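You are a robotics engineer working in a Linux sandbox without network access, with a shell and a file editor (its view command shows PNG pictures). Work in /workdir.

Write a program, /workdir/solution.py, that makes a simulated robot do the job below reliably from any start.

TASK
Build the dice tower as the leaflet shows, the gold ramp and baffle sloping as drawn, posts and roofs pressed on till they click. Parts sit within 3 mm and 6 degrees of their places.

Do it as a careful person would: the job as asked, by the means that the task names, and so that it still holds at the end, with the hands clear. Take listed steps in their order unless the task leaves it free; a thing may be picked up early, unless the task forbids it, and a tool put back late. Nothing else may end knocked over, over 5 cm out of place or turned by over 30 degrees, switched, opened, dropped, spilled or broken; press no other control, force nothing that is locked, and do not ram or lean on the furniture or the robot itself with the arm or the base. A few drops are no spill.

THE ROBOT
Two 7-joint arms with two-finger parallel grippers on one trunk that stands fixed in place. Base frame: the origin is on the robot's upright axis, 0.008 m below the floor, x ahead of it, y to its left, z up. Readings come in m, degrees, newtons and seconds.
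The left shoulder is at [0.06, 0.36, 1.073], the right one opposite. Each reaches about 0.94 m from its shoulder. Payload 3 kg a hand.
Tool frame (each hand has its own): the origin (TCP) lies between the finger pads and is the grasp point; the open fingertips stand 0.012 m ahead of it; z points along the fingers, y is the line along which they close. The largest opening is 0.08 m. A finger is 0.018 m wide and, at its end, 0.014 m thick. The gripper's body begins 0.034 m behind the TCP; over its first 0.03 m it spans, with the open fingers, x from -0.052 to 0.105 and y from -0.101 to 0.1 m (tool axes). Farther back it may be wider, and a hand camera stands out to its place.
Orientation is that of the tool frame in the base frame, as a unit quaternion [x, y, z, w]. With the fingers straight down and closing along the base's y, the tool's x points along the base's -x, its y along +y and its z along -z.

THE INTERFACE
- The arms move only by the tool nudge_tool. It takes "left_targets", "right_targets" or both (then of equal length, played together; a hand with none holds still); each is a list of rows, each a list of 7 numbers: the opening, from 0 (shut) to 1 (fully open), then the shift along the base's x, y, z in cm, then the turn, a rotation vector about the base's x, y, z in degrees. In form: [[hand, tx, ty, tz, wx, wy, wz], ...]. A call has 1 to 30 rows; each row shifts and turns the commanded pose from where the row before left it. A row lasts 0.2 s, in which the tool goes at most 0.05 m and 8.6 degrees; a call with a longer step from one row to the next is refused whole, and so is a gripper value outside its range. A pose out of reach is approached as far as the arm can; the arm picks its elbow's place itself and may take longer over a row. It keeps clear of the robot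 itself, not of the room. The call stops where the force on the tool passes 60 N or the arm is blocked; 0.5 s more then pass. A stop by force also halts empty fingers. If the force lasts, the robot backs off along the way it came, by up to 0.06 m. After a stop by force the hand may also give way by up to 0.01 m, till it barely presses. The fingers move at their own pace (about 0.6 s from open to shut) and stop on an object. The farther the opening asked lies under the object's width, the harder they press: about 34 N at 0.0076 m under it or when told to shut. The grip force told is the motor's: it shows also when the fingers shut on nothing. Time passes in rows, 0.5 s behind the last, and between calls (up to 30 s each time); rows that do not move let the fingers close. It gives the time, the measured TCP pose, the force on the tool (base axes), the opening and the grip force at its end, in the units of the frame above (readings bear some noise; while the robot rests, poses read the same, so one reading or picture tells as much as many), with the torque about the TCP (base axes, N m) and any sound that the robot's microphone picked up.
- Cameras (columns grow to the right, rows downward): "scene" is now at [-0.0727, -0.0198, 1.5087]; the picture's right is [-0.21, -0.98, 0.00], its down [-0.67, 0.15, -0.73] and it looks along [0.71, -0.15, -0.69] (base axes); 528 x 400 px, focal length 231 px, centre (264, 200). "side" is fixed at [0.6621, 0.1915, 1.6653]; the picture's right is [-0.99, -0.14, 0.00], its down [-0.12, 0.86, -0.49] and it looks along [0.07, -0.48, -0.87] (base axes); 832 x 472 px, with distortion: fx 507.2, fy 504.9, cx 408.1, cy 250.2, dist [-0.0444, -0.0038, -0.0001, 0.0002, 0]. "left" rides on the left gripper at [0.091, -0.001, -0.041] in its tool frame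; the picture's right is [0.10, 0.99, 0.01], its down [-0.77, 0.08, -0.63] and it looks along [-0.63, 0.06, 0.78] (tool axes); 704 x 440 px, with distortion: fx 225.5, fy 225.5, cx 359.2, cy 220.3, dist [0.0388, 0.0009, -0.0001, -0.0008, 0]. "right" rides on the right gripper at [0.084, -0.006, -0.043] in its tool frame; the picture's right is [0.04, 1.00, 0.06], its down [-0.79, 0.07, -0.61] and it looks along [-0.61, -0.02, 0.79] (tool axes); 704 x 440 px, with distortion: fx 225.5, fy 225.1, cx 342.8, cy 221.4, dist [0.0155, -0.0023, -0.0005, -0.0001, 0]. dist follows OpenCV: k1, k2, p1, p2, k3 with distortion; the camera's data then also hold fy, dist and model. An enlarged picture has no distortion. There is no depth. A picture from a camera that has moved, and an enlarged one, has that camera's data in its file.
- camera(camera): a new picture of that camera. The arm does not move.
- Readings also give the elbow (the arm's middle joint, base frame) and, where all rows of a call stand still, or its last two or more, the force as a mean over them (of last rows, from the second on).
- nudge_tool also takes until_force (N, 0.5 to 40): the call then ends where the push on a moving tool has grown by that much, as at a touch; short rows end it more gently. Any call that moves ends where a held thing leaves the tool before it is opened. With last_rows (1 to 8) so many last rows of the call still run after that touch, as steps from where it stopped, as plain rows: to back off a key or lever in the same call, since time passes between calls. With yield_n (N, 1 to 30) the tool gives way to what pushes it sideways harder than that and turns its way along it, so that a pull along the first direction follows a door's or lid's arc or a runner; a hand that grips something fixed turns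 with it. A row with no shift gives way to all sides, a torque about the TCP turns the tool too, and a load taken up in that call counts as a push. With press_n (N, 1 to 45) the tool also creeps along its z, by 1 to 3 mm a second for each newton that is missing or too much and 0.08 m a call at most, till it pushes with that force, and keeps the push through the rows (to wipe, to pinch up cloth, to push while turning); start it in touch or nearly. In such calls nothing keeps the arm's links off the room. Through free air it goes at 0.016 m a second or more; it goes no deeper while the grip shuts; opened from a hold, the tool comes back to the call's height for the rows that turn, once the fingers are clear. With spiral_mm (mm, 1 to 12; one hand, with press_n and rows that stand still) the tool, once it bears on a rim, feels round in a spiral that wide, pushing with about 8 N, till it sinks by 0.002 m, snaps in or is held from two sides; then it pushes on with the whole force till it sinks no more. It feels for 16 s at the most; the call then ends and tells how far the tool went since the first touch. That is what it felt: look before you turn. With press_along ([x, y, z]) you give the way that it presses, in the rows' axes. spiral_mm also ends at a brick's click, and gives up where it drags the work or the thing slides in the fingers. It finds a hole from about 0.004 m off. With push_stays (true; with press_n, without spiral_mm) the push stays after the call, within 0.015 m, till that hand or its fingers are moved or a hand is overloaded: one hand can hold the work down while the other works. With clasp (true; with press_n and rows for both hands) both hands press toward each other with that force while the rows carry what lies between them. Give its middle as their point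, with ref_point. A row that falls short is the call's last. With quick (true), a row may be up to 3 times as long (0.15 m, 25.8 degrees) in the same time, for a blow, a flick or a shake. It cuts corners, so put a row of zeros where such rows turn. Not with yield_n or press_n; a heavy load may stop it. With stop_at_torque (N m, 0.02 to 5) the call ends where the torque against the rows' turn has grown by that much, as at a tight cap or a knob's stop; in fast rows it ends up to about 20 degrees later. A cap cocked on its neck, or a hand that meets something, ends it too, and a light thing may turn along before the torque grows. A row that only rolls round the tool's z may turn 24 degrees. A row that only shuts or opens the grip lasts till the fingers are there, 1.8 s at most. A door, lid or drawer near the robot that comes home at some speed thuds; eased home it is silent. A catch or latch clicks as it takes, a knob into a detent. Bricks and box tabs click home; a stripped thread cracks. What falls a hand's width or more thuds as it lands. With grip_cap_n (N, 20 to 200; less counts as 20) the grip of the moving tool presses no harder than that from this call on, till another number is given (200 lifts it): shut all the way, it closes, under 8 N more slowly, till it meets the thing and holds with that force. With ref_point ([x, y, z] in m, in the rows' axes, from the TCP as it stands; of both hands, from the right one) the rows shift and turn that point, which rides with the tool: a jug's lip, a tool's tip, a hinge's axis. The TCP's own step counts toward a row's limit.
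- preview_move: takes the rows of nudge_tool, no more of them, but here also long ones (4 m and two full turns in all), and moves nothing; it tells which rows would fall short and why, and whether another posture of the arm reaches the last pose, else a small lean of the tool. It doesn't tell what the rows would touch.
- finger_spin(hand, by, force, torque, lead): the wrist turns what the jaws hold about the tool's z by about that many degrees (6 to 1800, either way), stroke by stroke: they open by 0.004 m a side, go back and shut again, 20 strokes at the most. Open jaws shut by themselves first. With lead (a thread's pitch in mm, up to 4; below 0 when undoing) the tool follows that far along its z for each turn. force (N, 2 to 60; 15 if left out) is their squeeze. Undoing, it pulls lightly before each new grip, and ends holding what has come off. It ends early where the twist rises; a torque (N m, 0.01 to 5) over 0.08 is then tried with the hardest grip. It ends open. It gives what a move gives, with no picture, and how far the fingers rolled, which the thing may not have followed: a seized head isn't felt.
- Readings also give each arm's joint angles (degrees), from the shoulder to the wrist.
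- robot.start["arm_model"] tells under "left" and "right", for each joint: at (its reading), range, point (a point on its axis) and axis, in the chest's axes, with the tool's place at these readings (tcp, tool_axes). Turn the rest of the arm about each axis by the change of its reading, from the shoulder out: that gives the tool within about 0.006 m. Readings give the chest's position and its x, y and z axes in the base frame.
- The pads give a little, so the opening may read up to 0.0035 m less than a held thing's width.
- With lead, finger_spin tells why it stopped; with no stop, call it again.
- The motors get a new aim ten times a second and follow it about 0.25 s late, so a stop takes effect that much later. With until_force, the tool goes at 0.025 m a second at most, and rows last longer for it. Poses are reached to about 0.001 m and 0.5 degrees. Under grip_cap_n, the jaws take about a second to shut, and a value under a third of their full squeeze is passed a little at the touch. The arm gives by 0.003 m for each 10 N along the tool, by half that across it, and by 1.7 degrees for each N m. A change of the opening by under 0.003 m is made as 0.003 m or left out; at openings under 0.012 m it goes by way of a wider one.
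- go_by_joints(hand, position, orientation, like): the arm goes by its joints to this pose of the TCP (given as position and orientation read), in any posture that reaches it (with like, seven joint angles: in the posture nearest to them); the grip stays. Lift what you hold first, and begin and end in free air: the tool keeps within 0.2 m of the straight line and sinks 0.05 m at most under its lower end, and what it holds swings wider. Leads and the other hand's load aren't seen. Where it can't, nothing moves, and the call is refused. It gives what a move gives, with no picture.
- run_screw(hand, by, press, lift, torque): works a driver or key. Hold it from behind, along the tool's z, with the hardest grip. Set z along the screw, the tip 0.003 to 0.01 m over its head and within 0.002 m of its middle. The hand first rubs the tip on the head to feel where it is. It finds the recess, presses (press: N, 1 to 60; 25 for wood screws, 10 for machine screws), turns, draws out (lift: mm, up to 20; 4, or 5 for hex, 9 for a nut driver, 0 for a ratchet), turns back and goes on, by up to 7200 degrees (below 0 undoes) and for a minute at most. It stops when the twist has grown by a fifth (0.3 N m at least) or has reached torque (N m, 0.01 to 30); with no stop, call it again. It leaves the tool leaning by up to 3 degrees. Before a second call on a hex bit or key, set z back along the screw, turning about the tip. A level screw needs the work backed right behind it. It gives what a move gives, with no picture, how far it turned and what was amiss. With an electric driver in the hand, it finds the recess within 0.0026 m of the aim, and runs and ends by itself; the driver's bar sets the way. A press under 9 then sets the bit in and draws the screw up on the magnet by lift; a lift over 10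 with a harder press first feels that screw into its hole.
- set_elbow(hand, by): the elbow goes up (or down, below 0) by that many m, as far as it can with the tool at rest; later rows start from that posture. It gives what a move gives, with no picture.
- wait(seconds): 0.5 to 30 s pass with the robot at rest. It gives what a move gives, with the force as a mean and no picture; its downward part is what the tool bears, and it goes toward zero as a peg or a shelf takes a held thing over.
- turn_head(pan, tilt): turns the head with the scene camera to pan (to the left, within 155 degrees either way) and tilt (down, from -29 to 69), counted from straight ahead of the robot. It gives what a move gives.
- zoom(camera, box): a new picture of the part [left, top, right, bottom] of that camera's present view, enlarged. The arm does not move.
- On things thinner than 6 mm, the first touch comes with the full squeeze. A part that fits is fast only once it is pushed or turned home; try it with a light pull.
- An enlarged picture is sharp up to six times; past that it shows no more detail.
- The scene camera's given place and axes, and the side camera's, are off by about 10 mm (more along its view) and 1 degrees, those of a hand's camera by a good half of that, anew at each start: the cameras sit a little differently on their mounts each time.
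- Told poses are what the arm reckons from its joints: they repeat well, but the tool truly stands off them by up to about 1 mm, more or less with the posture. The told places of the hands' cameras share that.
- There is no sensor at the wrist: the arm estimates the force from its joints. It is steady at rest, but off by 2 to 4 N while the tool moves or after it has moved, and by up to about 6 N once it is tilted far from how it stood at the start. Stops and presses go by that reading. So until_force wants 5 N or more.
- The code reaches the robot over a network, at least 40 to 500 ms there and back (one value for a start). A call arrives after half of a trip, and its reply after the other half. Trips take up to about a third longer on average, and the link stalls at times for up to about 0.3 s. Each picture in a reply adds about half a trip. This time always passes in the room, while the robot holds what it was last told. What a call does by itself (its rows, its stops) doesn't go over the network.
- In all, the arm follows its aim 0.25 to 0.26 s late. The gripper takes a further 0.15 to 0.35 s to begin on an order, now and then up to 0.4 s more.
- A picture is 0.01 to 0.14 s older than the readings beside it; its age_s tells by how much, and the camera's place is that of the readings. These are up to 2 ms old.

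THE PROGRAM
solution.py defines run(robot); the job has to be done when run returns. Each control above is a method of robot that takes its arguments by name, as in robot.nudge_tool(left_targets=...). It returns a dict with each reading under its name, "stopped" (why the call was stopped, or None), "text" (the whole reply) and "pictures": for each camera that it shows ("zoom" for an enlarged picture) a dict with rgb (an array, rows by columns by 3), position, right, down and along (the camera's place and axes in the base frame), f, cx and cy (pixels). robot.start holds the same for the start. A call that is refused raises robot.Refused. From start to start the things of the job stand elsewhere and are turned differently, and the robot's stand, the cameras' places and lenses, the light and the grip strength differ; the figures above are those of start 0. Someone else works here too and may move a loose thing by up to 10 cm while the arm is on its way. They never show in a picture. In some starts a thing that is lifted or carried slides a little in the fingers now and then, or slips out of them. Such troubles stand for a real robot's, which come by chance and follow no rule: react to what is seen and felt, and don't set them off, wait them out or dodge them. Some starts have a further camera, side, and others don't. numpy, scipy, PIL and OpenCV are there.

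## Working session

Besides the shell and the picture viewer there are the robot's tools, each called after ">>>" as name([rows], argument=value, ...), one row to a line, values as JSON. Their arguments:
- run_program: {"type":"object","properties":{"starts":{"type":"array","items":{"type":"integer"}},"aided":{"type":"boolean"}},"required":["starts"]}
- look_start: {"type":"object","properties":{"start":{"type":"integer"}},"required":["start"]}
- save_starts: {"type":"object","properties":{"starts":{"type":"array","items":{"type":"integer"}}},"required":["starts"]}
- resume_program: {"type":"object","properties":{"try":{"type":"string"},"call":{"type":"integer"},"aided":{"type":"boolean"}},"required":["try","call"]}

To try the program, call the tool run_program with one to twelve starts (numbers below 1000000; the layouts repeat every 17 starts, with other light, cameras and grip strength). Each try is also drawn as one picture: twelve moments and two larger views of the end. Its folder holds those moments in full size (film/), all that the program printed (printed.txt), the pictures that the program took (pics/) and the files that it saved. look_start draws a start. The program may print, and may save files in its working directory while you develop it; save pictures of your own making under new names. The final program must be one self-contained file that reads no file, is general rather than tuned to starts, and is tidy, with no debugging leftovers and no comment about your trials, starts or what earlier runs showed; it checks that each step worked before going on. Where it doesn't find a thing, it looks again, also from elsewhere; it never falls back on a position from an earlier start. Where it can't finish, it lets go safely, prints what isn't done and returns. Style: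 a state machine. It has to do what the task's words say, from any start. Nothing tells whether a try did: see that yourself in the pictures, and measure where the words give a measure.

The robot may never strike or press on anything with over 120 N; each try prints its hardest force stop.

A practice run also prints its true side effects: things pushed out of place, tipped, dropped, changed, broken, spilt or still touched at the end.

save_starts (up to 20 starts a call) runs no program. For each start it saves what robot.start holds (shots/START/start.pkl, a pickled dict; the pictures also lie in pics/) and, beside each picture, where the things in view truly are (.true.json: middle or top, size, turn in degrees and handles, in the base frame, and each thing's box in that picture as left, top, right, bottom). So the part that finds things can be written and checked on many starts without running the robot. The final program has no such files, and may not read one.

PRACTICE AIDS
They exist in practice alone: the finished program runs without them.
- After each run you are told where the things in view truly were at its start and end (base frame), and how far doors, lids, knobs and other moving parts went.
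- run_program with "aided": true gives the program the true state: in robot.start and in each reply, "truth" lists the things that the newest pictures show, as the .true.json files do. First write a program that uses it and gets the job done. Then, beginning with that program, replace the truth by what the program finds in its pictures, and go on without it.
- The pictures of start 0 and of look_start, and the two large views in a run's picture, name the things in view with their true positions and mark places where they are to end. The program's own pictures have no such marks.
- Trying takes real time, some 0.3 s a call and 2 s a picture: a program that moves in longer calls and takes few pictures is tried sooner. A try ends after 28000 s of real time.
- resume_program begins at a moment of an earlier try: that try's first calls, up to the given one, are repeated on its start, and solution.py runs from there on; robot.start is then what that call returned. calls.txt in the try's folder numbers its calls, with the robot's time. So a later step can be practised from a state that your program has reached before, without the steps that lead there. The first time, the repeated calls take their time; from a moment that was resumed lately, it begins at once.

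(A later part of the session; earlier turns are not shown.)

```bash
cd /workdir && cat src/80_handling.py
```

```text
# ---------------------------------------------------------------- handling

AS_GRIPPED = (0.3, 0.12, 0.25, 0.08, 0.2, 0)
SLID = (2, 0.12, 2, 0.08, 2, 0)
NEAR_SEAT = (1.5, 1.5, 1, 0.05, 0.05, 0.7)
PADS = shift(z=PAD_MIDDLE)
JIGGLE_N = 20
NUDGES = np.zeros((3, 3)), ring(0.9, 0, sides=4), ring(1.8, 0, sides=6)


class Handling:
    """One arm at work on one move. Held is the thing's pose in the tool's frame, and origin where it was lifted."""

    def __init__(self, crew, move):
        self.crew, self.table, self.move = crew, crew.table, move
        self.arm, self.thing, self.grip = move.arm, move.thing, move.grip
        self.gripped = self.held = self.origin = None
        self.arm.clicked = False

    @property
    def goal(self):
        return self.table.courtyard.pose @ self.move.goal if self.move.seat else self.move.goal

    def sight(self, thing):
        if not self.crew.sight(self.arm, thing):
            raise Trouble(f'the {thing.kind.name} is not where it was')

    def steer(self, goal, point, tolerance):
        """Nudges the hand till a point, given in its frame, is over where the goal has it, or till it touches."""
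        for gain in (1, 0.7, 0.6, 0.5, 0.4):
            pose = self.arm.pose
            at = carry(pose, point)
            off, twist = carry(goal, point) - at, turn_between(pose, goal)
            if length(off * [1, 1, 0.3]) < tolerance and length(twist) < 2 * tolerance:
                return
            gain = 1 if length(off) > 2 else gain
            if not self.arm.glide(shift(*gain * off) @ about(at, turn(*gain * 0.75 * twist)) @ pose, 4,
                                  until_force=2 * TOUCH_N):
                return

    def approach(self):
        """Brings the fingertips just over the thing and above the grip, looking on the way."""
        arm, thing, grip = self.arm, self.thing, self.grip.pose
        self.crew.travel(arm, self.crew.cruising(thing.pose @ grip))
        self.sight(thing)
        above = descent(thing.pose @ grip) if self.grip.width else UP
        clear = thing.corners[:, 2].max() - carry(thing.pose @ grip, FINGER.corners)[:, 2].min()
        if not arm.glide(shift(*above * (clear + 12)) @ thing.pose @ grip):
            raise Trouble(f'something is in the way to the {thing.kind.name}')
        if not (self.crew.sight(arm, thing) or thing.stray):
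            raise Trouble(f'the {thing.kind.name} has been moved')
        self.steer(shift(*above * (clear + 4)) @ thing.pose @ grip, place_of(PADS), 0.8)

    def grasp(self):
        arm, thing, grip = self.arm, self.thing, self.grip
        arm.opening = grip.opening
        self.approach()
        tool = thing.pose @ grip.pose
        self.table.misses.append(tool)
        if not arm.glide(shift(z=-5 * grip.shallow) @ tool, 3, until_force=TOUCH_N) and arm.pose[2, 3] > tool[2, 3] + 3:
            raise Trouble(f'the fingers touch something on the way down to the {thing.kind.name}')
        if grip.shallow:
            arm.rise(0.5)
        else:
            self.steer(tool, place_of(PADS), 0.5)
        arm.set_fingers(0)
        astray = inverse(arm.pose) @ tool
        self.held = self.gripped = (shift(astray[0, 3], 0, astray[2, 3]) @ turn(y=turn_between(np.eye(4), astray)[1])
                                    @ inverse(grip.pose))
        self.feel()
        self.table.misses.pop()

    def feel(self):
        """Makes sure that the thing is still between the fingers."""
        self.thing.pose = self.arm.pose @ self.held
        if self.arm.width < 1 or not (self.grip.rough or -6 < self.arm.width - self.grip.width < 2.5):
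            raise Trouble(f'the fingers do not hold the {self.thing.kind.name}')

    def take(self):
        """Grips the thing and draws it out of what it may stand in."""
        self.grasp()
        self.origin, self.thing.rack = self.thing.pose, None
        out = self.origin[:3, 2] if tilt_of(self.origin) < 25 else UP
        self.arm.glide(shift(*20 * out) @ self.arm.pose, 4)
        self.feel()

    def let_go(self):
        arm = self.arm
        if self.held is not None:
            self.thing.pose, self.held, self.origin = arm.pose @ self.held, None, None
            arm.set_fingers(self.grip.opening)
        gap = self.crew.cruising(arm.pose)[2, 3] - arm.pose[2, 3]
        arm.rise(12, 4)
        arm.rise(max(gap - 12, 0))

    def tool_for(self, target, height=0.0):
        return shift(z=height) @ target @ inverse(self.held)

    def see_held(self, views, others=(), doubt=0.2):
        """Sees how the thing sits in the fingers.

        One camera leaves much open, so it counts as gripped, or as slid down,
        unless another pose shows a share of its edges that is larger by doubt.
        """
        self.held = self.gripped
        self.feel()
        pairs, pads = pairs_of([self.thing]), self.arm.pose @ PADS
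        downs = np.array([way * depth for way in (-UP, pads[:3, 2]) for depth in range(2, 25)])
        anywhere = grid(span(14, 1), [0], span(20, 1)) @ pads[:3, :3].T
        swings = [turn(*angle * pads[:3, 1]) for angle in span(24, 1.5)]
        found = [refit(pairs, views, others, pads, AS_GRIPPED)]
        for twists, shifts, spread, handicap in (([np.eye(4)], downs, AS_GRIPPED, 0.03), (swings, anywhere, SLID, doubt)):
            guesses = sweep(pairs, views, (), place_of(pads), twists, shifts, 1.2, 3)
            change, share = fits(pairs, views, others, pads, spread, guesses, (1.4, 1.0, 0.6, 0.4))[0]
            found.append((change, share - handicap))
        change, share = max(found, key=lambda fit: fit[1])
        self.held = inverse(self.arm.pose) @ change @ self.thing.pose
        if share > found[0][1] + 0.1:
            self.gripped = self.held
        self.feel()

    def travel(self, target):
        """Carries the thing to above a pose. Returns whether the arm got there."""
        load = [carry(self.held, self.thing.kind.shape.corners)]
        return self.crew.travel(self.arm, self.crew.cruising(self.tool_for(target), load), load)

    def carry_over(self):
        """Carries the thing to above its goal, and sees how it sits in the fingers."""
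        thing, arrived = self.thing, self.travel(self.goal)
        self.feel()
        if not arrived:
            raise Trouble(f'the arm does not get through with the {thing.kind.name}')
        if not self.grip.rough:
            self.see_held([self.arm.look([thing.corners, thing.corners - [0, 0, 12]])])

    def aim(self, doubt):
        """From just above it, sees the seat and the thing in the same pictures. Returns the pose to aim for."""
        arm, thing, tower = self.arm, self.thing, pairs_of(self.table.tower)
        self.feel()
        foot = thing.corners[thing.corners[:, 2] < thing.corners[:, 2].min() + 12]
        views = [arm.look(corners_of([thing, *self.table.tower]), 5), arm.look([foot, foot - [0, 0, 20]], 10)]
        self.see_held(views, tower, doubt)
        mouth = shift(z=self.move.seat.ledges[0]) @ self.goal
        return refit(tower, views, pairs_of([thing]), mouth, NEAR_SEAT)[0] @ self.goal

    def lowest_hold(self):
        """How near its seat the fingers can bring the thing."""
        terrain, slide = Terrain(self.table.all_but(self.thing), self.table.level), self.move.seat.slide
        rises = terrain.rises(self.arm, self.tool_for(self.goal), self.grip.opening)
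        return max(rises[rises <= slide], default=slide)

    def height_over(self, target):
        self.feel()
        return self.thing.pose[2, 3] - target[2, 3]

    def lower(self, target, height):
        """Lowers the thing to this height over the target, or till it touches. Returns the height that it got to."""
        self.arm.rise(height - self.height_over(target), 2, until_force=TOUCH_N)
        return self.height_over(target)

    def jiggle(self):
        """Works the thing past a tight mouth, in small circles under a light push."""
        pose, foot = self.arm.pose, place_of(self.thing.pose)
        circles = [*ring(0.6, 0, sides=4), *ring(1.2, 0, sides=8), np.zeros(3)]
        self.arm.follow([shift(*offset - 0.6 * row * UP) @ about(foot, turn(z=0.8 * np.sin(row))) @ pose
                         for row, offset in enumerate(circles)], until_force=JIGGLE_N)

    def press(self):
        """Presses the thing down, harder each time, till it clicks."""
        arm = self.arm
        for force, step in ((18, 2), (28, 2), (40, 2), (40, 4)):
            if not arm.clicked:
                arm.rise(-force, step, until_force=force)
        return arm.clicked

    def insert(self):
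        """Brings the thing home in its seat; where it lands on a ledge, looks and aims anew."""
        arm, seat = self.arm, self.move.seat
        for nudges in NUDGES:
            self.carry_over()
            self.sight(self.table.courtyard)
            low, arm.clicked = self.lowest_hold(), False
            end = low if seat.slide else -6
            for nudge, doubt in zip(nudges, itertools.cycle((0.2, 0.2, 0.03))):
                arm.glide(self.tool_for(self.goal, seat.ledges[0] + 8), 8)
                target = shift(*nudge) @ self.aim(doubt)
                self.steer(self.tool_for(target, seat.ledges[0] + 2.5), place_of(self.held), 0.3)
                if max(low + 1, seat.ledges[-1] / 2) < self.lower(target, end) < seat.ledges[-1] + 3:
                    self.jiggle()
                    self.lower(target, end)
                inside = self.height_over(target) < max(5, (low + seat.ledges[-1]) / 2)
                if (arm.clicked or inside and self.press()) if seat.clicks else inside:
                    return
        raise Trouble(f'the {self.thing.kind.name} does not go into its seat')

    def touch_down(self, target):
        """Lowers the thing from above a pose till it is borne."""
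        if self.arm.glide(self.tool_for(target, 18), until_force=2 * TOUCH_N):
            self.steer(self.tool_for(target, 15), place_of(self.held), 0.6)
            self.arm.rise(-22, 2, until_force=TOUCH_N)

    def set_down(self):
        self.carry_over()
        self.touch_down(self.goal)
        self.let_go()
        self.thing.pose = self.goal

    def withdraw(self):
        """Puts what the hand still holds back, or else down where it is, and gets clear."""
        if self.origin is not None and self.arm.width > 1:
            if self.travel(self.origin):
                self.touch_down(self.origin)
            elif self.arm.width > 1:
                self.arm.rise(self.table.level - self.arm.pose[2, 3], 4, until_force=TOUCH_N)
        self.let_go()

    def slide(self):
        """Slides the courtyard, with most of its weight in the hand."""
        arm, path = self.arm, self.move.path
        self.grasp()
        arm.rise(4, 2)
        free = arm.follow(arm.through([self.tool_for(pose, 4) for pose in path], 5), until_force=3 * TOUCH_N)
        self.let_go()
        self.table.put_courtyard(shift(*self.thing.pose[:2, 3], path[0][2, 3]) @ turn(z=yaw_of(self.thing.pose)))
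        self.sight(self.thing)
        if not free:
            raise Trouble('the courtyard does not slide all the way')

    def drag(self):
        """Draws the thing over the table with the shut fingers' tips."""
        arm, thing, (start, *path) = self.arm, self.thing, self.move.path
        arm.opening = 0
        self.approach()
        arm.glide(shift(z=-8) @ thing.pose @ self.grip.pose, 2, until_force=TOUCH_N)
        tools = arm.through([pose @ inverse(start) @ arm.pose for pose in path], 4)
        arm.follow([arm.pose] * 5 + tools, press_n=9, press_along=[0, 0, -1])
        thing.pose = self.goal @ inverse(start) @ thing.pose
        self.let_go()
```

```bash
cd /workdir && cat src/70_planner.py
```

```text
# ---------------------------------------------------------------- planning

CRAMPED = np.array([np.inf, 8, 2, 0])
BLOCKED = 500.0


@dataclass
class Move:
    """A thing's way to a goal, which for a seat lies in the courtyard's frame.

    With a path the thing is slid through those poses. Without an arm there is no direct way.
    """
    cost: float
    thing: Thing
    seat: Seat = None
    arm: Arm = None
    grip: Grip = None
    goal: np.ndarray = None
    path: list = None


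def cost_of(moves):
    return sum(move.cost for move in moves)


def between_pads(shape, tools, opening):
    """A shape's middle and width along the closing line, for tools that are given in its frame.

    Each comes four times: for the pads as they stand, a little to either side and a little drawn back.
    """
    starts = carry(tools, grid(np.linspace(-11, 11, 10), [0], [*np.arange(-5, 11, 2.5), 12])).reshape(-1, 10, 8, 3)
    ends = np.full((2, *starts.shape[:-1]), -99.0)
    for planes in shape.planes:
        enter, leave = chord(planes, starts, tools[:, None, None, :3, 1])
        ends = np.where(enter.clip(-opening / 2) < leave.clip(max=opening / 2), np.maximum(ends, [-enter, leave]), ends)
    windows = ends[:, :, 1:-1], ends[:, :, :-2], ends[:, :, 2:], ends[:, :, 1:-1, :-1]
    left, right = np.stack([window.max((2, 3)) for window in windows], -1)
    return (right - left) / 2, right + left


def descent(tool):
    """The way from a grip to one millimetre higher, with the fingers sliding along their faces."""
    closing = tool[:3, 1]
    return (UP - closing * closing[2]) / (1 - closing[2] ** 2)


class Planner:
    """Chooses arms, grips and seats for the things on a table. With anyhow, rescue grips and all rests count too."""

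    def __init__(self, arms, table, anyhow=False):
        self.arms, self.table, self.anyhow = arms, table, anyhow

    def terrain(self, without=(), extra=()):
        return Terrain(self.table.all_but(*without) + list(extra), self.table.level)

    def efforts(self, tools, opening, terrain, lift, slide=0.0):
        """For each arm, what it costs to bring the hand down to these poses from so much higher."""
        costs = np.array([np.where(arm.strain(shift(z=lift) @ tools) < np.inf, arm.strain(tools), np.inf)
                          for arm in self.arms])
        for arm, row in zip(self.arms, costs):
            rises = terrain.rises(arm, tools[row < np.inf], opening)
            row[row < np.inf] += CRAMPED[(rises <= slide).sum(1)] + (rises * (rises <= slide)).max(1) / 40
        for miss in self.table.misses:
            costs += 200 * (length(carry(tools, FINGER.corners) - carry(miss, FINGER.corners)).max(-1) < 8)
        return costs

    def holds(self, kind, pose, terrain, slide=0.0):
        """What it costs to hold a part in this pose, for each arm, grip and turn of the part."""
        tools = pose @ kind.tools
        tools[[grip.shallow for grip in kind.grips], :, 2, 3] += 3
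        lift = self.table.ceiling - carry(pose, kind.shape.corners)[:, 2].min()
        usable = (abs(tools[..., 2, 1]) < 0.5) & (tools[..., 2, 2] < -0.45)
        usable[kind.usual:] &= self.anyhow
        openings = np.array([[grip.opening] for grip in kind.grips])
        costs = np.full((len(self.arms), *usable.shape), np.inf)
        for opening in np.unique(openings):
            chosen = usable & (openings == opening)
            costs[:, chosen] = self.efforts(tools[chosen], opening, terrain, lift, slide)
        return costs + 20 * tools[..., 2, 1] ** 2

    def join(self, thing, taking, pose, leaving, seat=None):
        """The cheapest move with one grip for both taking a thing and leaving it in this pose."""
        kind = thing.kind
        totals = taking.min(2) + leaving.min(2) + kind.costs
        a, g = np.unravel_index(totals.argmin(), totals.shape)
        if totals[a, g] > BLOCKED:
            return Move(BLOCKED, thing, seat)
        first, last = kind.turns[taking[a, g].argmin()], kind.turns[leaving[a, g].argmin()]
        grip = replace(kind.grips[g], pose=first @ kind.grips[g].pose)
        return Move(totals[a, g], thing, seat, self.arms[a], grip, pose @ last @ inverse(first))

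    def seated(self, seat):
        return Thing(seat.kind, self.table.courtyard.pose @ seat.pose, seat)

    def direct(self, thing, taking, seat, terrain):
        """The move straight to a seat, unless a stop on the table seems better."""
        leaving = self.holds(thing.kind, self.seated(seat).pose, terrain, seat.slide)
        by_relay = min(thing.kind.relay + min(taking.min(), 25) + leaving.min(), BLOCKED)
        move = self.join(thing, taking, seat.pose, leaving, seat)
        return move if move.cost < by_relay else Move(by_relay, thing, seat)

    def step(self, first=None):
        """The moves of the leaflet's current step, for each seat to begin with; the handiest parts go first."""
        seats = self.table.open_seats()
        kind = seats[0].kind
        order, taking = [], {}
        for _ in seats:
            rising = [self.seated(seat) for seat in seats if order]
            left = [thing for thing in self.table.loose(kind) if thing not in order]
            for thing in left:
                taking[thing] = self.holds(kind, thing.pose, self.terrain(order + [thing], rising))
            order.append(first if first in left else min(left, key=lambda thing: taking[thing].min()))

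        @functools.cache
        def ways(filled):
            if len(filled) == len(seats):
                return [[]]
            thing = order[len(filled)]
            terrain = self.terrain(order[:len(filled) + 1], map(self.seated, filled))
            return [[self.direct(thing, taking[thing], seat, terrain)] + min(ways(filled | {seat}), key=cost_of)
                    for seat in seats if seat not in filled]

        return ways(frozenset())

    def rehearse(self, site):
        """All the moves that are left, if the courtyard stood at this site."""
        table, moves = self.table.copy(), []
        table.put_courtyard(site)
        while table.open_seats():
            for move in min(Planner(self.arms, table).step(), key=cost_of):
                move.thing.seat = move.seat
                moves.append(move)
            table.put_courtyard(site)
        return moves

    def spots(self, radius, terrain, keep_free):
        """Roomy places within easy reach, well apart from each other and outside the (middle, radius) circles."""
        table = self.table
        across = carry(inverse(table.front), corners_of(table.things))[:, 1]
        points = carry(table.front, grid(np.arange(radius + 20, 300, 10), np.arange(across.min(), across.max(), 10), [0]))
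        room = terrain.distances().take(terrain.cells(points)) - radius
        for middle, berth in keep_free:
            room = np.minimum(room, length((points - middle)[:, :2]) - berth - radius)
        reaches = np.array([length((points - arm.shoulder)[:, :2]) for arm in self.arms])
        merit = np.minimum(room, 70) + 20 * (reaches < 740).sum(0)
        chosen = []
        for k in np.argsort(-merit):
            if room[k] > 12 and reaches[:, k].min() < 760 and all(length(points[k] - spot) > 60 for spot in chosen):
                chosen.append(points[k])
        return chosen[:8 if self.anyhow else 14]

    def stops(self, thing, terrain, keep_free):
        """Yields poses to leave a thing in on the table, with the costs of leaving it so and of taking it again.

        A thing that is let go with a small tilt rights itself.
        """
        kind = thing.kind
        radius = kind.shape.radius if self.anyhow else length(kind.shape.corners[:, :2]).max()
        spots = self.spots(radius, terrain, keep_free)
        for spot, rest in itertools.product(spots, kind.rests if self.anyhow else kind.rests[:1]):
            tilt = tilt_of(rest)
            for yaw in range(0, 360 if tilt > 1 else 360 // len(kind.turns), 30):
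                place = shift(*spot) @ turn(z=yaw)
                leaving = self.holds(kind, place @ rest, terrain, 8 * (tilt > 45))
                again = self.holds(kind, place @ (rest if tilt > 45 else kind.rests[0]), terrain) if tilt > 1 else leaving
                yield place @ rest, leaving + length((spot - thing.middle)[:2]) / 300 + tilt / 3 * (tilt < 45), again

    def route(self, thing, ends=(), keep_free=()):
        """The first move on a thing's best way to one of the ends, which are seats with what each costs later on.

        On the way it may be left on the table and gripped anew. With no ends it stays there.
        """
        kind, terrain = thing.kind, self.terrain([thing])
        taking = self.holds(kind, thing.pose, terrain)
        stops = list(self.stops(thing, terrain, keep_free)) if taking.min() < np.inf else []
        finals = [(seat.pose, self.holds(kind, self.seated(seat).pose, terrain, seat.slide) + later, seat)
                  for seat, later in ends]
        goals = finals
        for _ in range(4 if ends else 1):
            onward = np.min([leaving.min(2) for _, leaving, _ in goals] or [0], axis=0) + kind.costs
            goals = finals + [(pose, leaving + kind.relay + (again.min(2) + onward).min(), None) for pose, leaving, again in stops]
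        return min((self.join(thing, taking, *goal) for goal in goals), key=lambda move: move.cost,
                   default=Move(BLOCKED, thing))

    def ease(self, kind, pose, terrain):
        return (self.holds(kind, pose, terrain).min(2) + kind.costs).min()

    def straight_ways(self, thing, terrain):
        """Free paths over the table, each with what it costs to go it and to grip the thing at its end."""
        room, front = terrain.distances(), self.table.front
        foot = carry(thing.pose, thing.kind.shape.points)
        least = np.clip(room.take(terrain.cells(foot)).min() - 1.2, -3, 4)
        for direction in ring(1, 0, sides=20) @ front[:3, :3].T:
            path = [thing.pose]
            for distance in range(10, 270, 10):
                there, path = foot + direction * distance, path + [shift(*direction * distance) @ thing.pose]
                if room.take(terrain.cells(there)).min() <= least or carry(inverse(front), there.mean(0))[0] < 30:
                    break
                if distance % 20 == 0:
                    cost = self.ease(thing.kind, path[-1], terrain)
                    yield cost + distance / 30, path
                    if cost < 1:
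                        break

    def winding_ways(self, thing, terrain):
        """The same for paths that may turn, and brush the racks."""
        loose = [other for other in self.table.all_but(thing) if other.kind.grips and not other.rack]
        lattice = Lattice(self, thing, least_room=-3, movable=loose, moving_toll=np.inf, farthest=10)
        middles = lattice.places(thing.kind.shape.middle)
        reach = np.min([length((middles - arm.shoulder)[:, :2]) for arm in self.arms], axis=0)
        room = np.minimum(terrain.distances().take(terrain.cells(middles)), 40)
        effort = np.where(lattice.way < 650, lattice.way / 100, np.inf)
        for node in lattice.least_of(effort.ravel() + np.maximum(reach - 720, 0) / 10 - room / 2, 12):
            yield self.ease(thing.kind, lattice.pose(node), terrain) + effort[node], lattice.path(node)

    def drag(self, thing):
        """The move in which a fingertip draws a thing that is hard to grip to where that is easier."""
        terrain = self.terrain([thing])
        best, now = Move(BLOCKED, thing), self.ease(thing.kind, thing.pose, terrain)
        if now < 7 or not thing.tops or not (self.anyhow or thing.stands):
            return best
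        ways = (self.winding_ways if self.anyhow else self.straight_ways)(thing, terrain)
        ways = sorted((way for way in ways if way[0] < now - 3), key=lambda way: way[0])
        footprint = thing.footprint[:, :2].astype(np.float32)
        for arm, (top, risk) in itertools.product(self.arms, thing.tops):
            grips = inverse(thing.pose) @ [shift(*top - lowest_spot(each)) @ each for each in arm.attitudes(top)]
            for cost, path in ways:
                borne_at = top + 0.7 * (top[2] - self.table.level) * unit(place_of(path[-1]) - place_of(path[0]))
                if thing.stands and cv2.pointPolygonTest(footprint, borne_at[:2], False) <= 0:
                    continue
                efforts = np.full(len(grips), cost + risk)
                for pose in path:
                    left = efforts < best.cost
                    here = Planner([arm], self.table).efforts(pose @ grips[left], 0, terrain, 120)[0]
                    efforts[left] = np.maximum(efforts[left], cost + risk + here)
                if efforts.min() < best.cost:
                    best = Move(efforts.min(), thing, None, arm, Grip(grips[efforts.argmin()], 0, 0), path[-1], path)
        return best

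    def pinches(self, thing, arm, opening, terrain):
        """Poses, with their costs, from which fingers that are so far open close on a thing without squeezing it out."""
        def measured(tools):
            return between_pads(thing.kind.shape, inverse(thing.pose) @ tools, opening)

        seeds = carry(thing.pose, thing.kind.shape.points)
        seeds = seeds[np.unique((seeds / 14).round(), axis=0, return_index=True)[1]]
        attitudes = arm.attitudes(thing.middle)[::2]
        tools = np.vstack([shift(*seed) @ attitudes[abs(attitudes[:, 2, 1]) < 0.65] for seed in seeds]) @ shift(z=-4)
        tools = tools[arm.strain(tools) < np.inf]
        middle, width = measured(tools)
        tools[:, :3, 3] += middle[:, :1] * tools[:, :3, 1]
        tools = tools[(width[:, 0] > max(opening - 30, 2)) & (width[:, 0] < opening - 6)]
        tools[:, 2, 3] += terrain.rises(arm, tools, opening)[:, 1] + 0.01
        middle, width = measured(shift(z=-1.5) @ tools)
        taper, skew = (width[:, :1] - width).max(1), abs(middle - middle[:, :1]).max(1)
        sure = (width.min(1) > 2) & (taper < 1.6) & (skew < 4)
        efforts = Planner([arm], self.table).efforts(tools[sure], opening, terrain, 150)[0]
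        return zip(efforts + 4 * (taper + skew)[sure], tools[sure])

    def snatch(self, thing):
        """The move that takes a thing by whatever grip there is, and lays it down where there is room."""
        terrain, points = self.terrain([thing]), carry(thing.pose, surface(thing.kind.shape.solids, 3))
        pinches = sorted(((cost, arm, opening, tool) for arm in self.arms for opening in (20, 40, 60, 80)
                          for cost, tool in self.pinches(thing, arm, opening, terrain) if cost < BLOCKED),
                         key=lambda pinch: pinch[0])
        spots = self.spots(thing.kind.shape.radius, terrain, [(thing.middle, 0)])
        for cost, arm, opening, tool in pinches:
            passing = np.vstack([points - height * descent(tool) for height in range(-2, 50, 4)])
            if any(shape.distance(carry(inverse(pose), passing)).min() < 1
                   for shape, pose in [(BODY, tool), *fingers_at(tool, opening)]):
                continue
            held = inverse(tool) @ thing.pose
            for spot in spots:
                tools = arm.attitudes(spot)
                middles = carry(tools @ held, [thing.kind.shape.middle])[:, 0]
                lowest = carry(tools, np.vstack([carry(held, thing.kind.shape.corners), hand_skin(opening)]))[..., 2].min(1)
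                tools[:, :3, 3] = spot - np.c_[middles[:, :2], lowest]
                efforts = Planner([arm], self.table).efforts(shift(z=3) @ tools, opening, terrain, 150)[0]
                efforts += middles[:, 2] - lowest
                if efforts.min() < np.inf:
                    grip = Grip(inverse(held), opening - 9, 0, shallow=True, rough=True)
                    return Move(cost, thing, None, arm, grip, tools[efforts.argmin()] @ held)
        return Move(BLOCKED, thing)

    def tow(self, path):
        """The move that slides the courtyard farthest along a path with one grip."""
        courtyard, tower = self.table.courtyard, self.table.tower
        others = self.terrain(tower)
        costs = np.array([self.holds(courtyard.kind, pose, others)[..., 0] for pose in path])
        costs[0] = self.holds(courtyard.kind, path[0], self.terrain([courtyard]))[..., 0]
        costs = np.maximum.accumulate(costs) + courtyard.kind.costs
        costs[:-1] += 30 + np.arange(len(path) - 1, 0, -1)[:, None, None]
        count, a, g = np.unravel_index(costs.argmin(), costs.shape)
        if count == 0:
            return Move(BLOCKED, courtyard)
        return Move(costs.min(), courtyard, None, self.arms[a], courtyard.kind.grips[g], path[count], path[:count + 1])

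    def blockers(self, thing):
        """The fewest loose neighbours that have to go before a thing can be gripped or drawn out."""
        def free_without(gone):
            planner = Planner(self.arms, copy.copy(self.table), self.anyhow)
            planner.table.things = self.table.all_but(*gone)
            return planner.ease(thing.kind, thing.pose, planner.terrain([thing])) < np.inf or planner.drag(thing).arm

        gone = [other for other in self.table.loose(*self.table.kit.parts) if other is not thing]
        if free_without([]) or not free_without(gone):
            return []
        for other in sorted(gone, key=lambda other: (-other.kind.relay, -length(other.middle - thing.middle))):
            if free_without([each for each in gone if each is not other]):
                gone.remove(other)
        return gone

    def proposals(self):
        """Yields moves that would get on with the leaflet's current step, the likeliest first."""
        planners = self, Planner(self.arms, self.table, anyhow=True)
        things = sorted((move.thing for move in self.step()[0]), key=lambda thing: not thing.stray)
        for thing in things:
            ways = sorted(self.step(thing), key=cost_of)
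            least = min(cost_of(way[1:]) for way in ways)
            ends = [(way[0].seat, cost_of(way[1:]) - least) for way in ways]
            for planner in planners:
                if planner.anyhow:
                    yield planner.route(thing, ends)
                    yield planner.snatch(thing)
                    yield planner.drag(thing)
                else:
                    yield planner.drag(thing)
                    yield ways[0][0]
                    yield planner.route(thing, ends)
                for blocker, mover in itertools.product(planner.blockers(thing), planners):
                    if blocker.kind is thing.kind:
                        yield min(self.step(blocker), key=cost_of)[0]
                    yield mover.route(blocker, keep_free=[(thing.middle, 330), (place_of(self.table.courtyard.pose), 170)])
                    yield mover.drag(blocker)


class Lattice:
    """The poses to which a thing can be slid, as turns and shifts, with the cost of the way to each.

    The thing keeps the least room to what is fixed, and goes inward on the table by farthest at the most.
    """
    AXES = span(120, 7.5), span(300, 10), span(400, 10)
    STEPS = length(grid(span(12, 12), span(10, 10), span(10, 10))).reshape(3, 3, 3)
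    HERE = tuple(len(axis) // 2 for axis in AXES)

    def __init__(self, planner, thing, least_room, movable, moving_toll, farthest=np.inf):
        self.planner, self.table, self.movable = planner, planner.table, movable
        self.turned = np.array([about(thing.middle, turn(z=yaw)) @ thing.pose for yaw in self.AXES[0]])
        self.shifts = carry(turn(z=yaw_of(self.table.front)), grid(*self.AXES[1:], [0]))
        rim = [np.linspace(a, b, 2 + int(length(b - a) / 8)) for a, b in outline(thing.footprint)]
        self.rim = carry(inverse(thing.pose), np.vstack(rim))
        toll = self._tolls(planner.terrain([*self.table.group(thing), *movable]), least_room, moving_toll)
        toll[:, self.AXES[1] > farthest] = np.inf
        self.way = np.full(toll.shape, np.inf)
        self.way[self.HERE] = 0
        for _ in range(70):
            self.way = np.minimum(self.way, ndimage.grey_erosion(self.way, structure=-self.STEPS) + toll)

    def _tolls(self, fixed, least_room, moving_toll):
        """What it costs to pass each pose, for want of room or for things that would have to be moved."""
        rooms = fixed.distances(), Terrain(self.movable, self.table.level).distances()
        tolls = []
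        for pose in self.turned:
            points = carry(pose, self.rim) + self.shifts[:, None]
            room, spare = (layer.take(fixed.cells(points)).min(1) for layer in rooms)
            room = np.minimum(room, carry(inverse(self.table.front), points)[..., 0].min(1) + 4) - least_room
            tolls.append(np.where(room < 0, np.inf, np.maximum(10 - room, 0) ** 2) + np.where(spare < 10, moving_toll, 0))
        return np.reshape(tolls, [len(axis) for axis in self.AXES])

    def pose(self, node):
        return shift(*self.shifts[node[1] * len(self.AXES[2]) + node[2]]) @ self.turned[node[0]]

    def places(self, point):
        """Where a point of the thing is at each node."""
        return (carry(self.turned, [point]) + self.shifts).reshape(-1, 3)

    def path(self, node):
        """The poses from where the thing is to this node."""
        nodes, padded = [tuple(node)], np.pad(self.way, 1, constant_values=np.inf)
        while self.way[nodes[-1]] > 0:
            around = padded[tuple(slice(k, k + 3) for k in nodes[-1])] + np.where(self.STEPS, self.STEPS, np.inf)
            nodes.append(tuple(np.add(nodes[-1], np.unravel_index(around.argmin(), around.shape)) - 1))
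        return [self.pose(node) for node in reversed(nodes)]

    def least_of(self, costs, count):
        """The nodes of least cost that are well apart from each other."""
        places, nodes = grid(*self.AXES) * [1.5, 1, 1], []
        while len(nodes) < count and costs.min() < np.inf:
            nodes.append(np.unravel_index(costs.argmin(), self.way.shape))
            costs = np.where(length(places - places[costs.argmin()]) < 38, np.inf, costs)
        return nodes


class Sites(Lattice):
    """The courtyard's lattice. Roofs that are easy to grip can be moved out of its way."""

    def __init__(self, planner):
        roofs = [thing for thing in planner.table.loose(planner.table.kit.roof)
                 if planner.ease(thing.kind, thing.pose, planner.terrain([thing])) < 8]
        super().__init__(planner, planner.table.courtyard, least_room=2, movable=roofs, moving_toll=60)

    def in_the_way(self, path):
        rim = carry(np.array(path), self.rim)[..., :2]
        return [thing for thing in self.movable if len(path) > 1 and
                length(rim - thing.middle[:2]).min() < min(19, length(rim[0] - thing.middle[:2]).min() - 1)]

    def promising(self, count):
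        """Nodes that are chosen by how well the arms reach the parts and the tower."""
        table, towers = self.table, self.places(np.zeros(3))
        shoulders = np.array([arm.shoulder[:2] for arm in self.planner.arms])
        at_tower = (np.maximum(length(towers[:, None, :2] - shoulders) - 660, 0) / 70) ** 3
        guess = self.way.ravel() / 250
        for thing in table.all_but(*table.tower):
            if thing.kind.grips:
                at_part = (np.maximum(length(thing.middle[:2] - shoulders) - 760, 0) / 45) ** 3
                guess = guess + (np.minimum(at_part - at_part.min(), thing.kind.relay) + at_tower).min(1)
        posts = Terrain(table.loose(table.kit.post), table.level)
        return self.least_of(guess + np.maximum(120 - posts.distances().take(posts.cells(towers)), 0) / 8, count)

    def best_path(self):
        """The way to the site at which the rest of the job is easiest; it may be to stay."""
        bother = 3 if len(self.table.tower) == 1 else 30
        return self.path(min([self.HERE] + self.promising(9), key=lambda node: (
            cost_of(self.planner.rehearse(self.pose(node))) + self.way[node] / 250 + bother * (node != self.HERE))))

    def path_aside(self, things):
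        """The way to a site that leaves the table free between these things and its front."""
        across = self.table.front[:3, 1]
        gaps = [abs((self.places(point) - thing.middle) @ across) for point in self.rim[::5] for thing in things]
        return self.path(self.least_of(self.way.ravel() / 250 - np.minimum(np.min(gaps, axis=0), 130) / 4, 1)[0])
```

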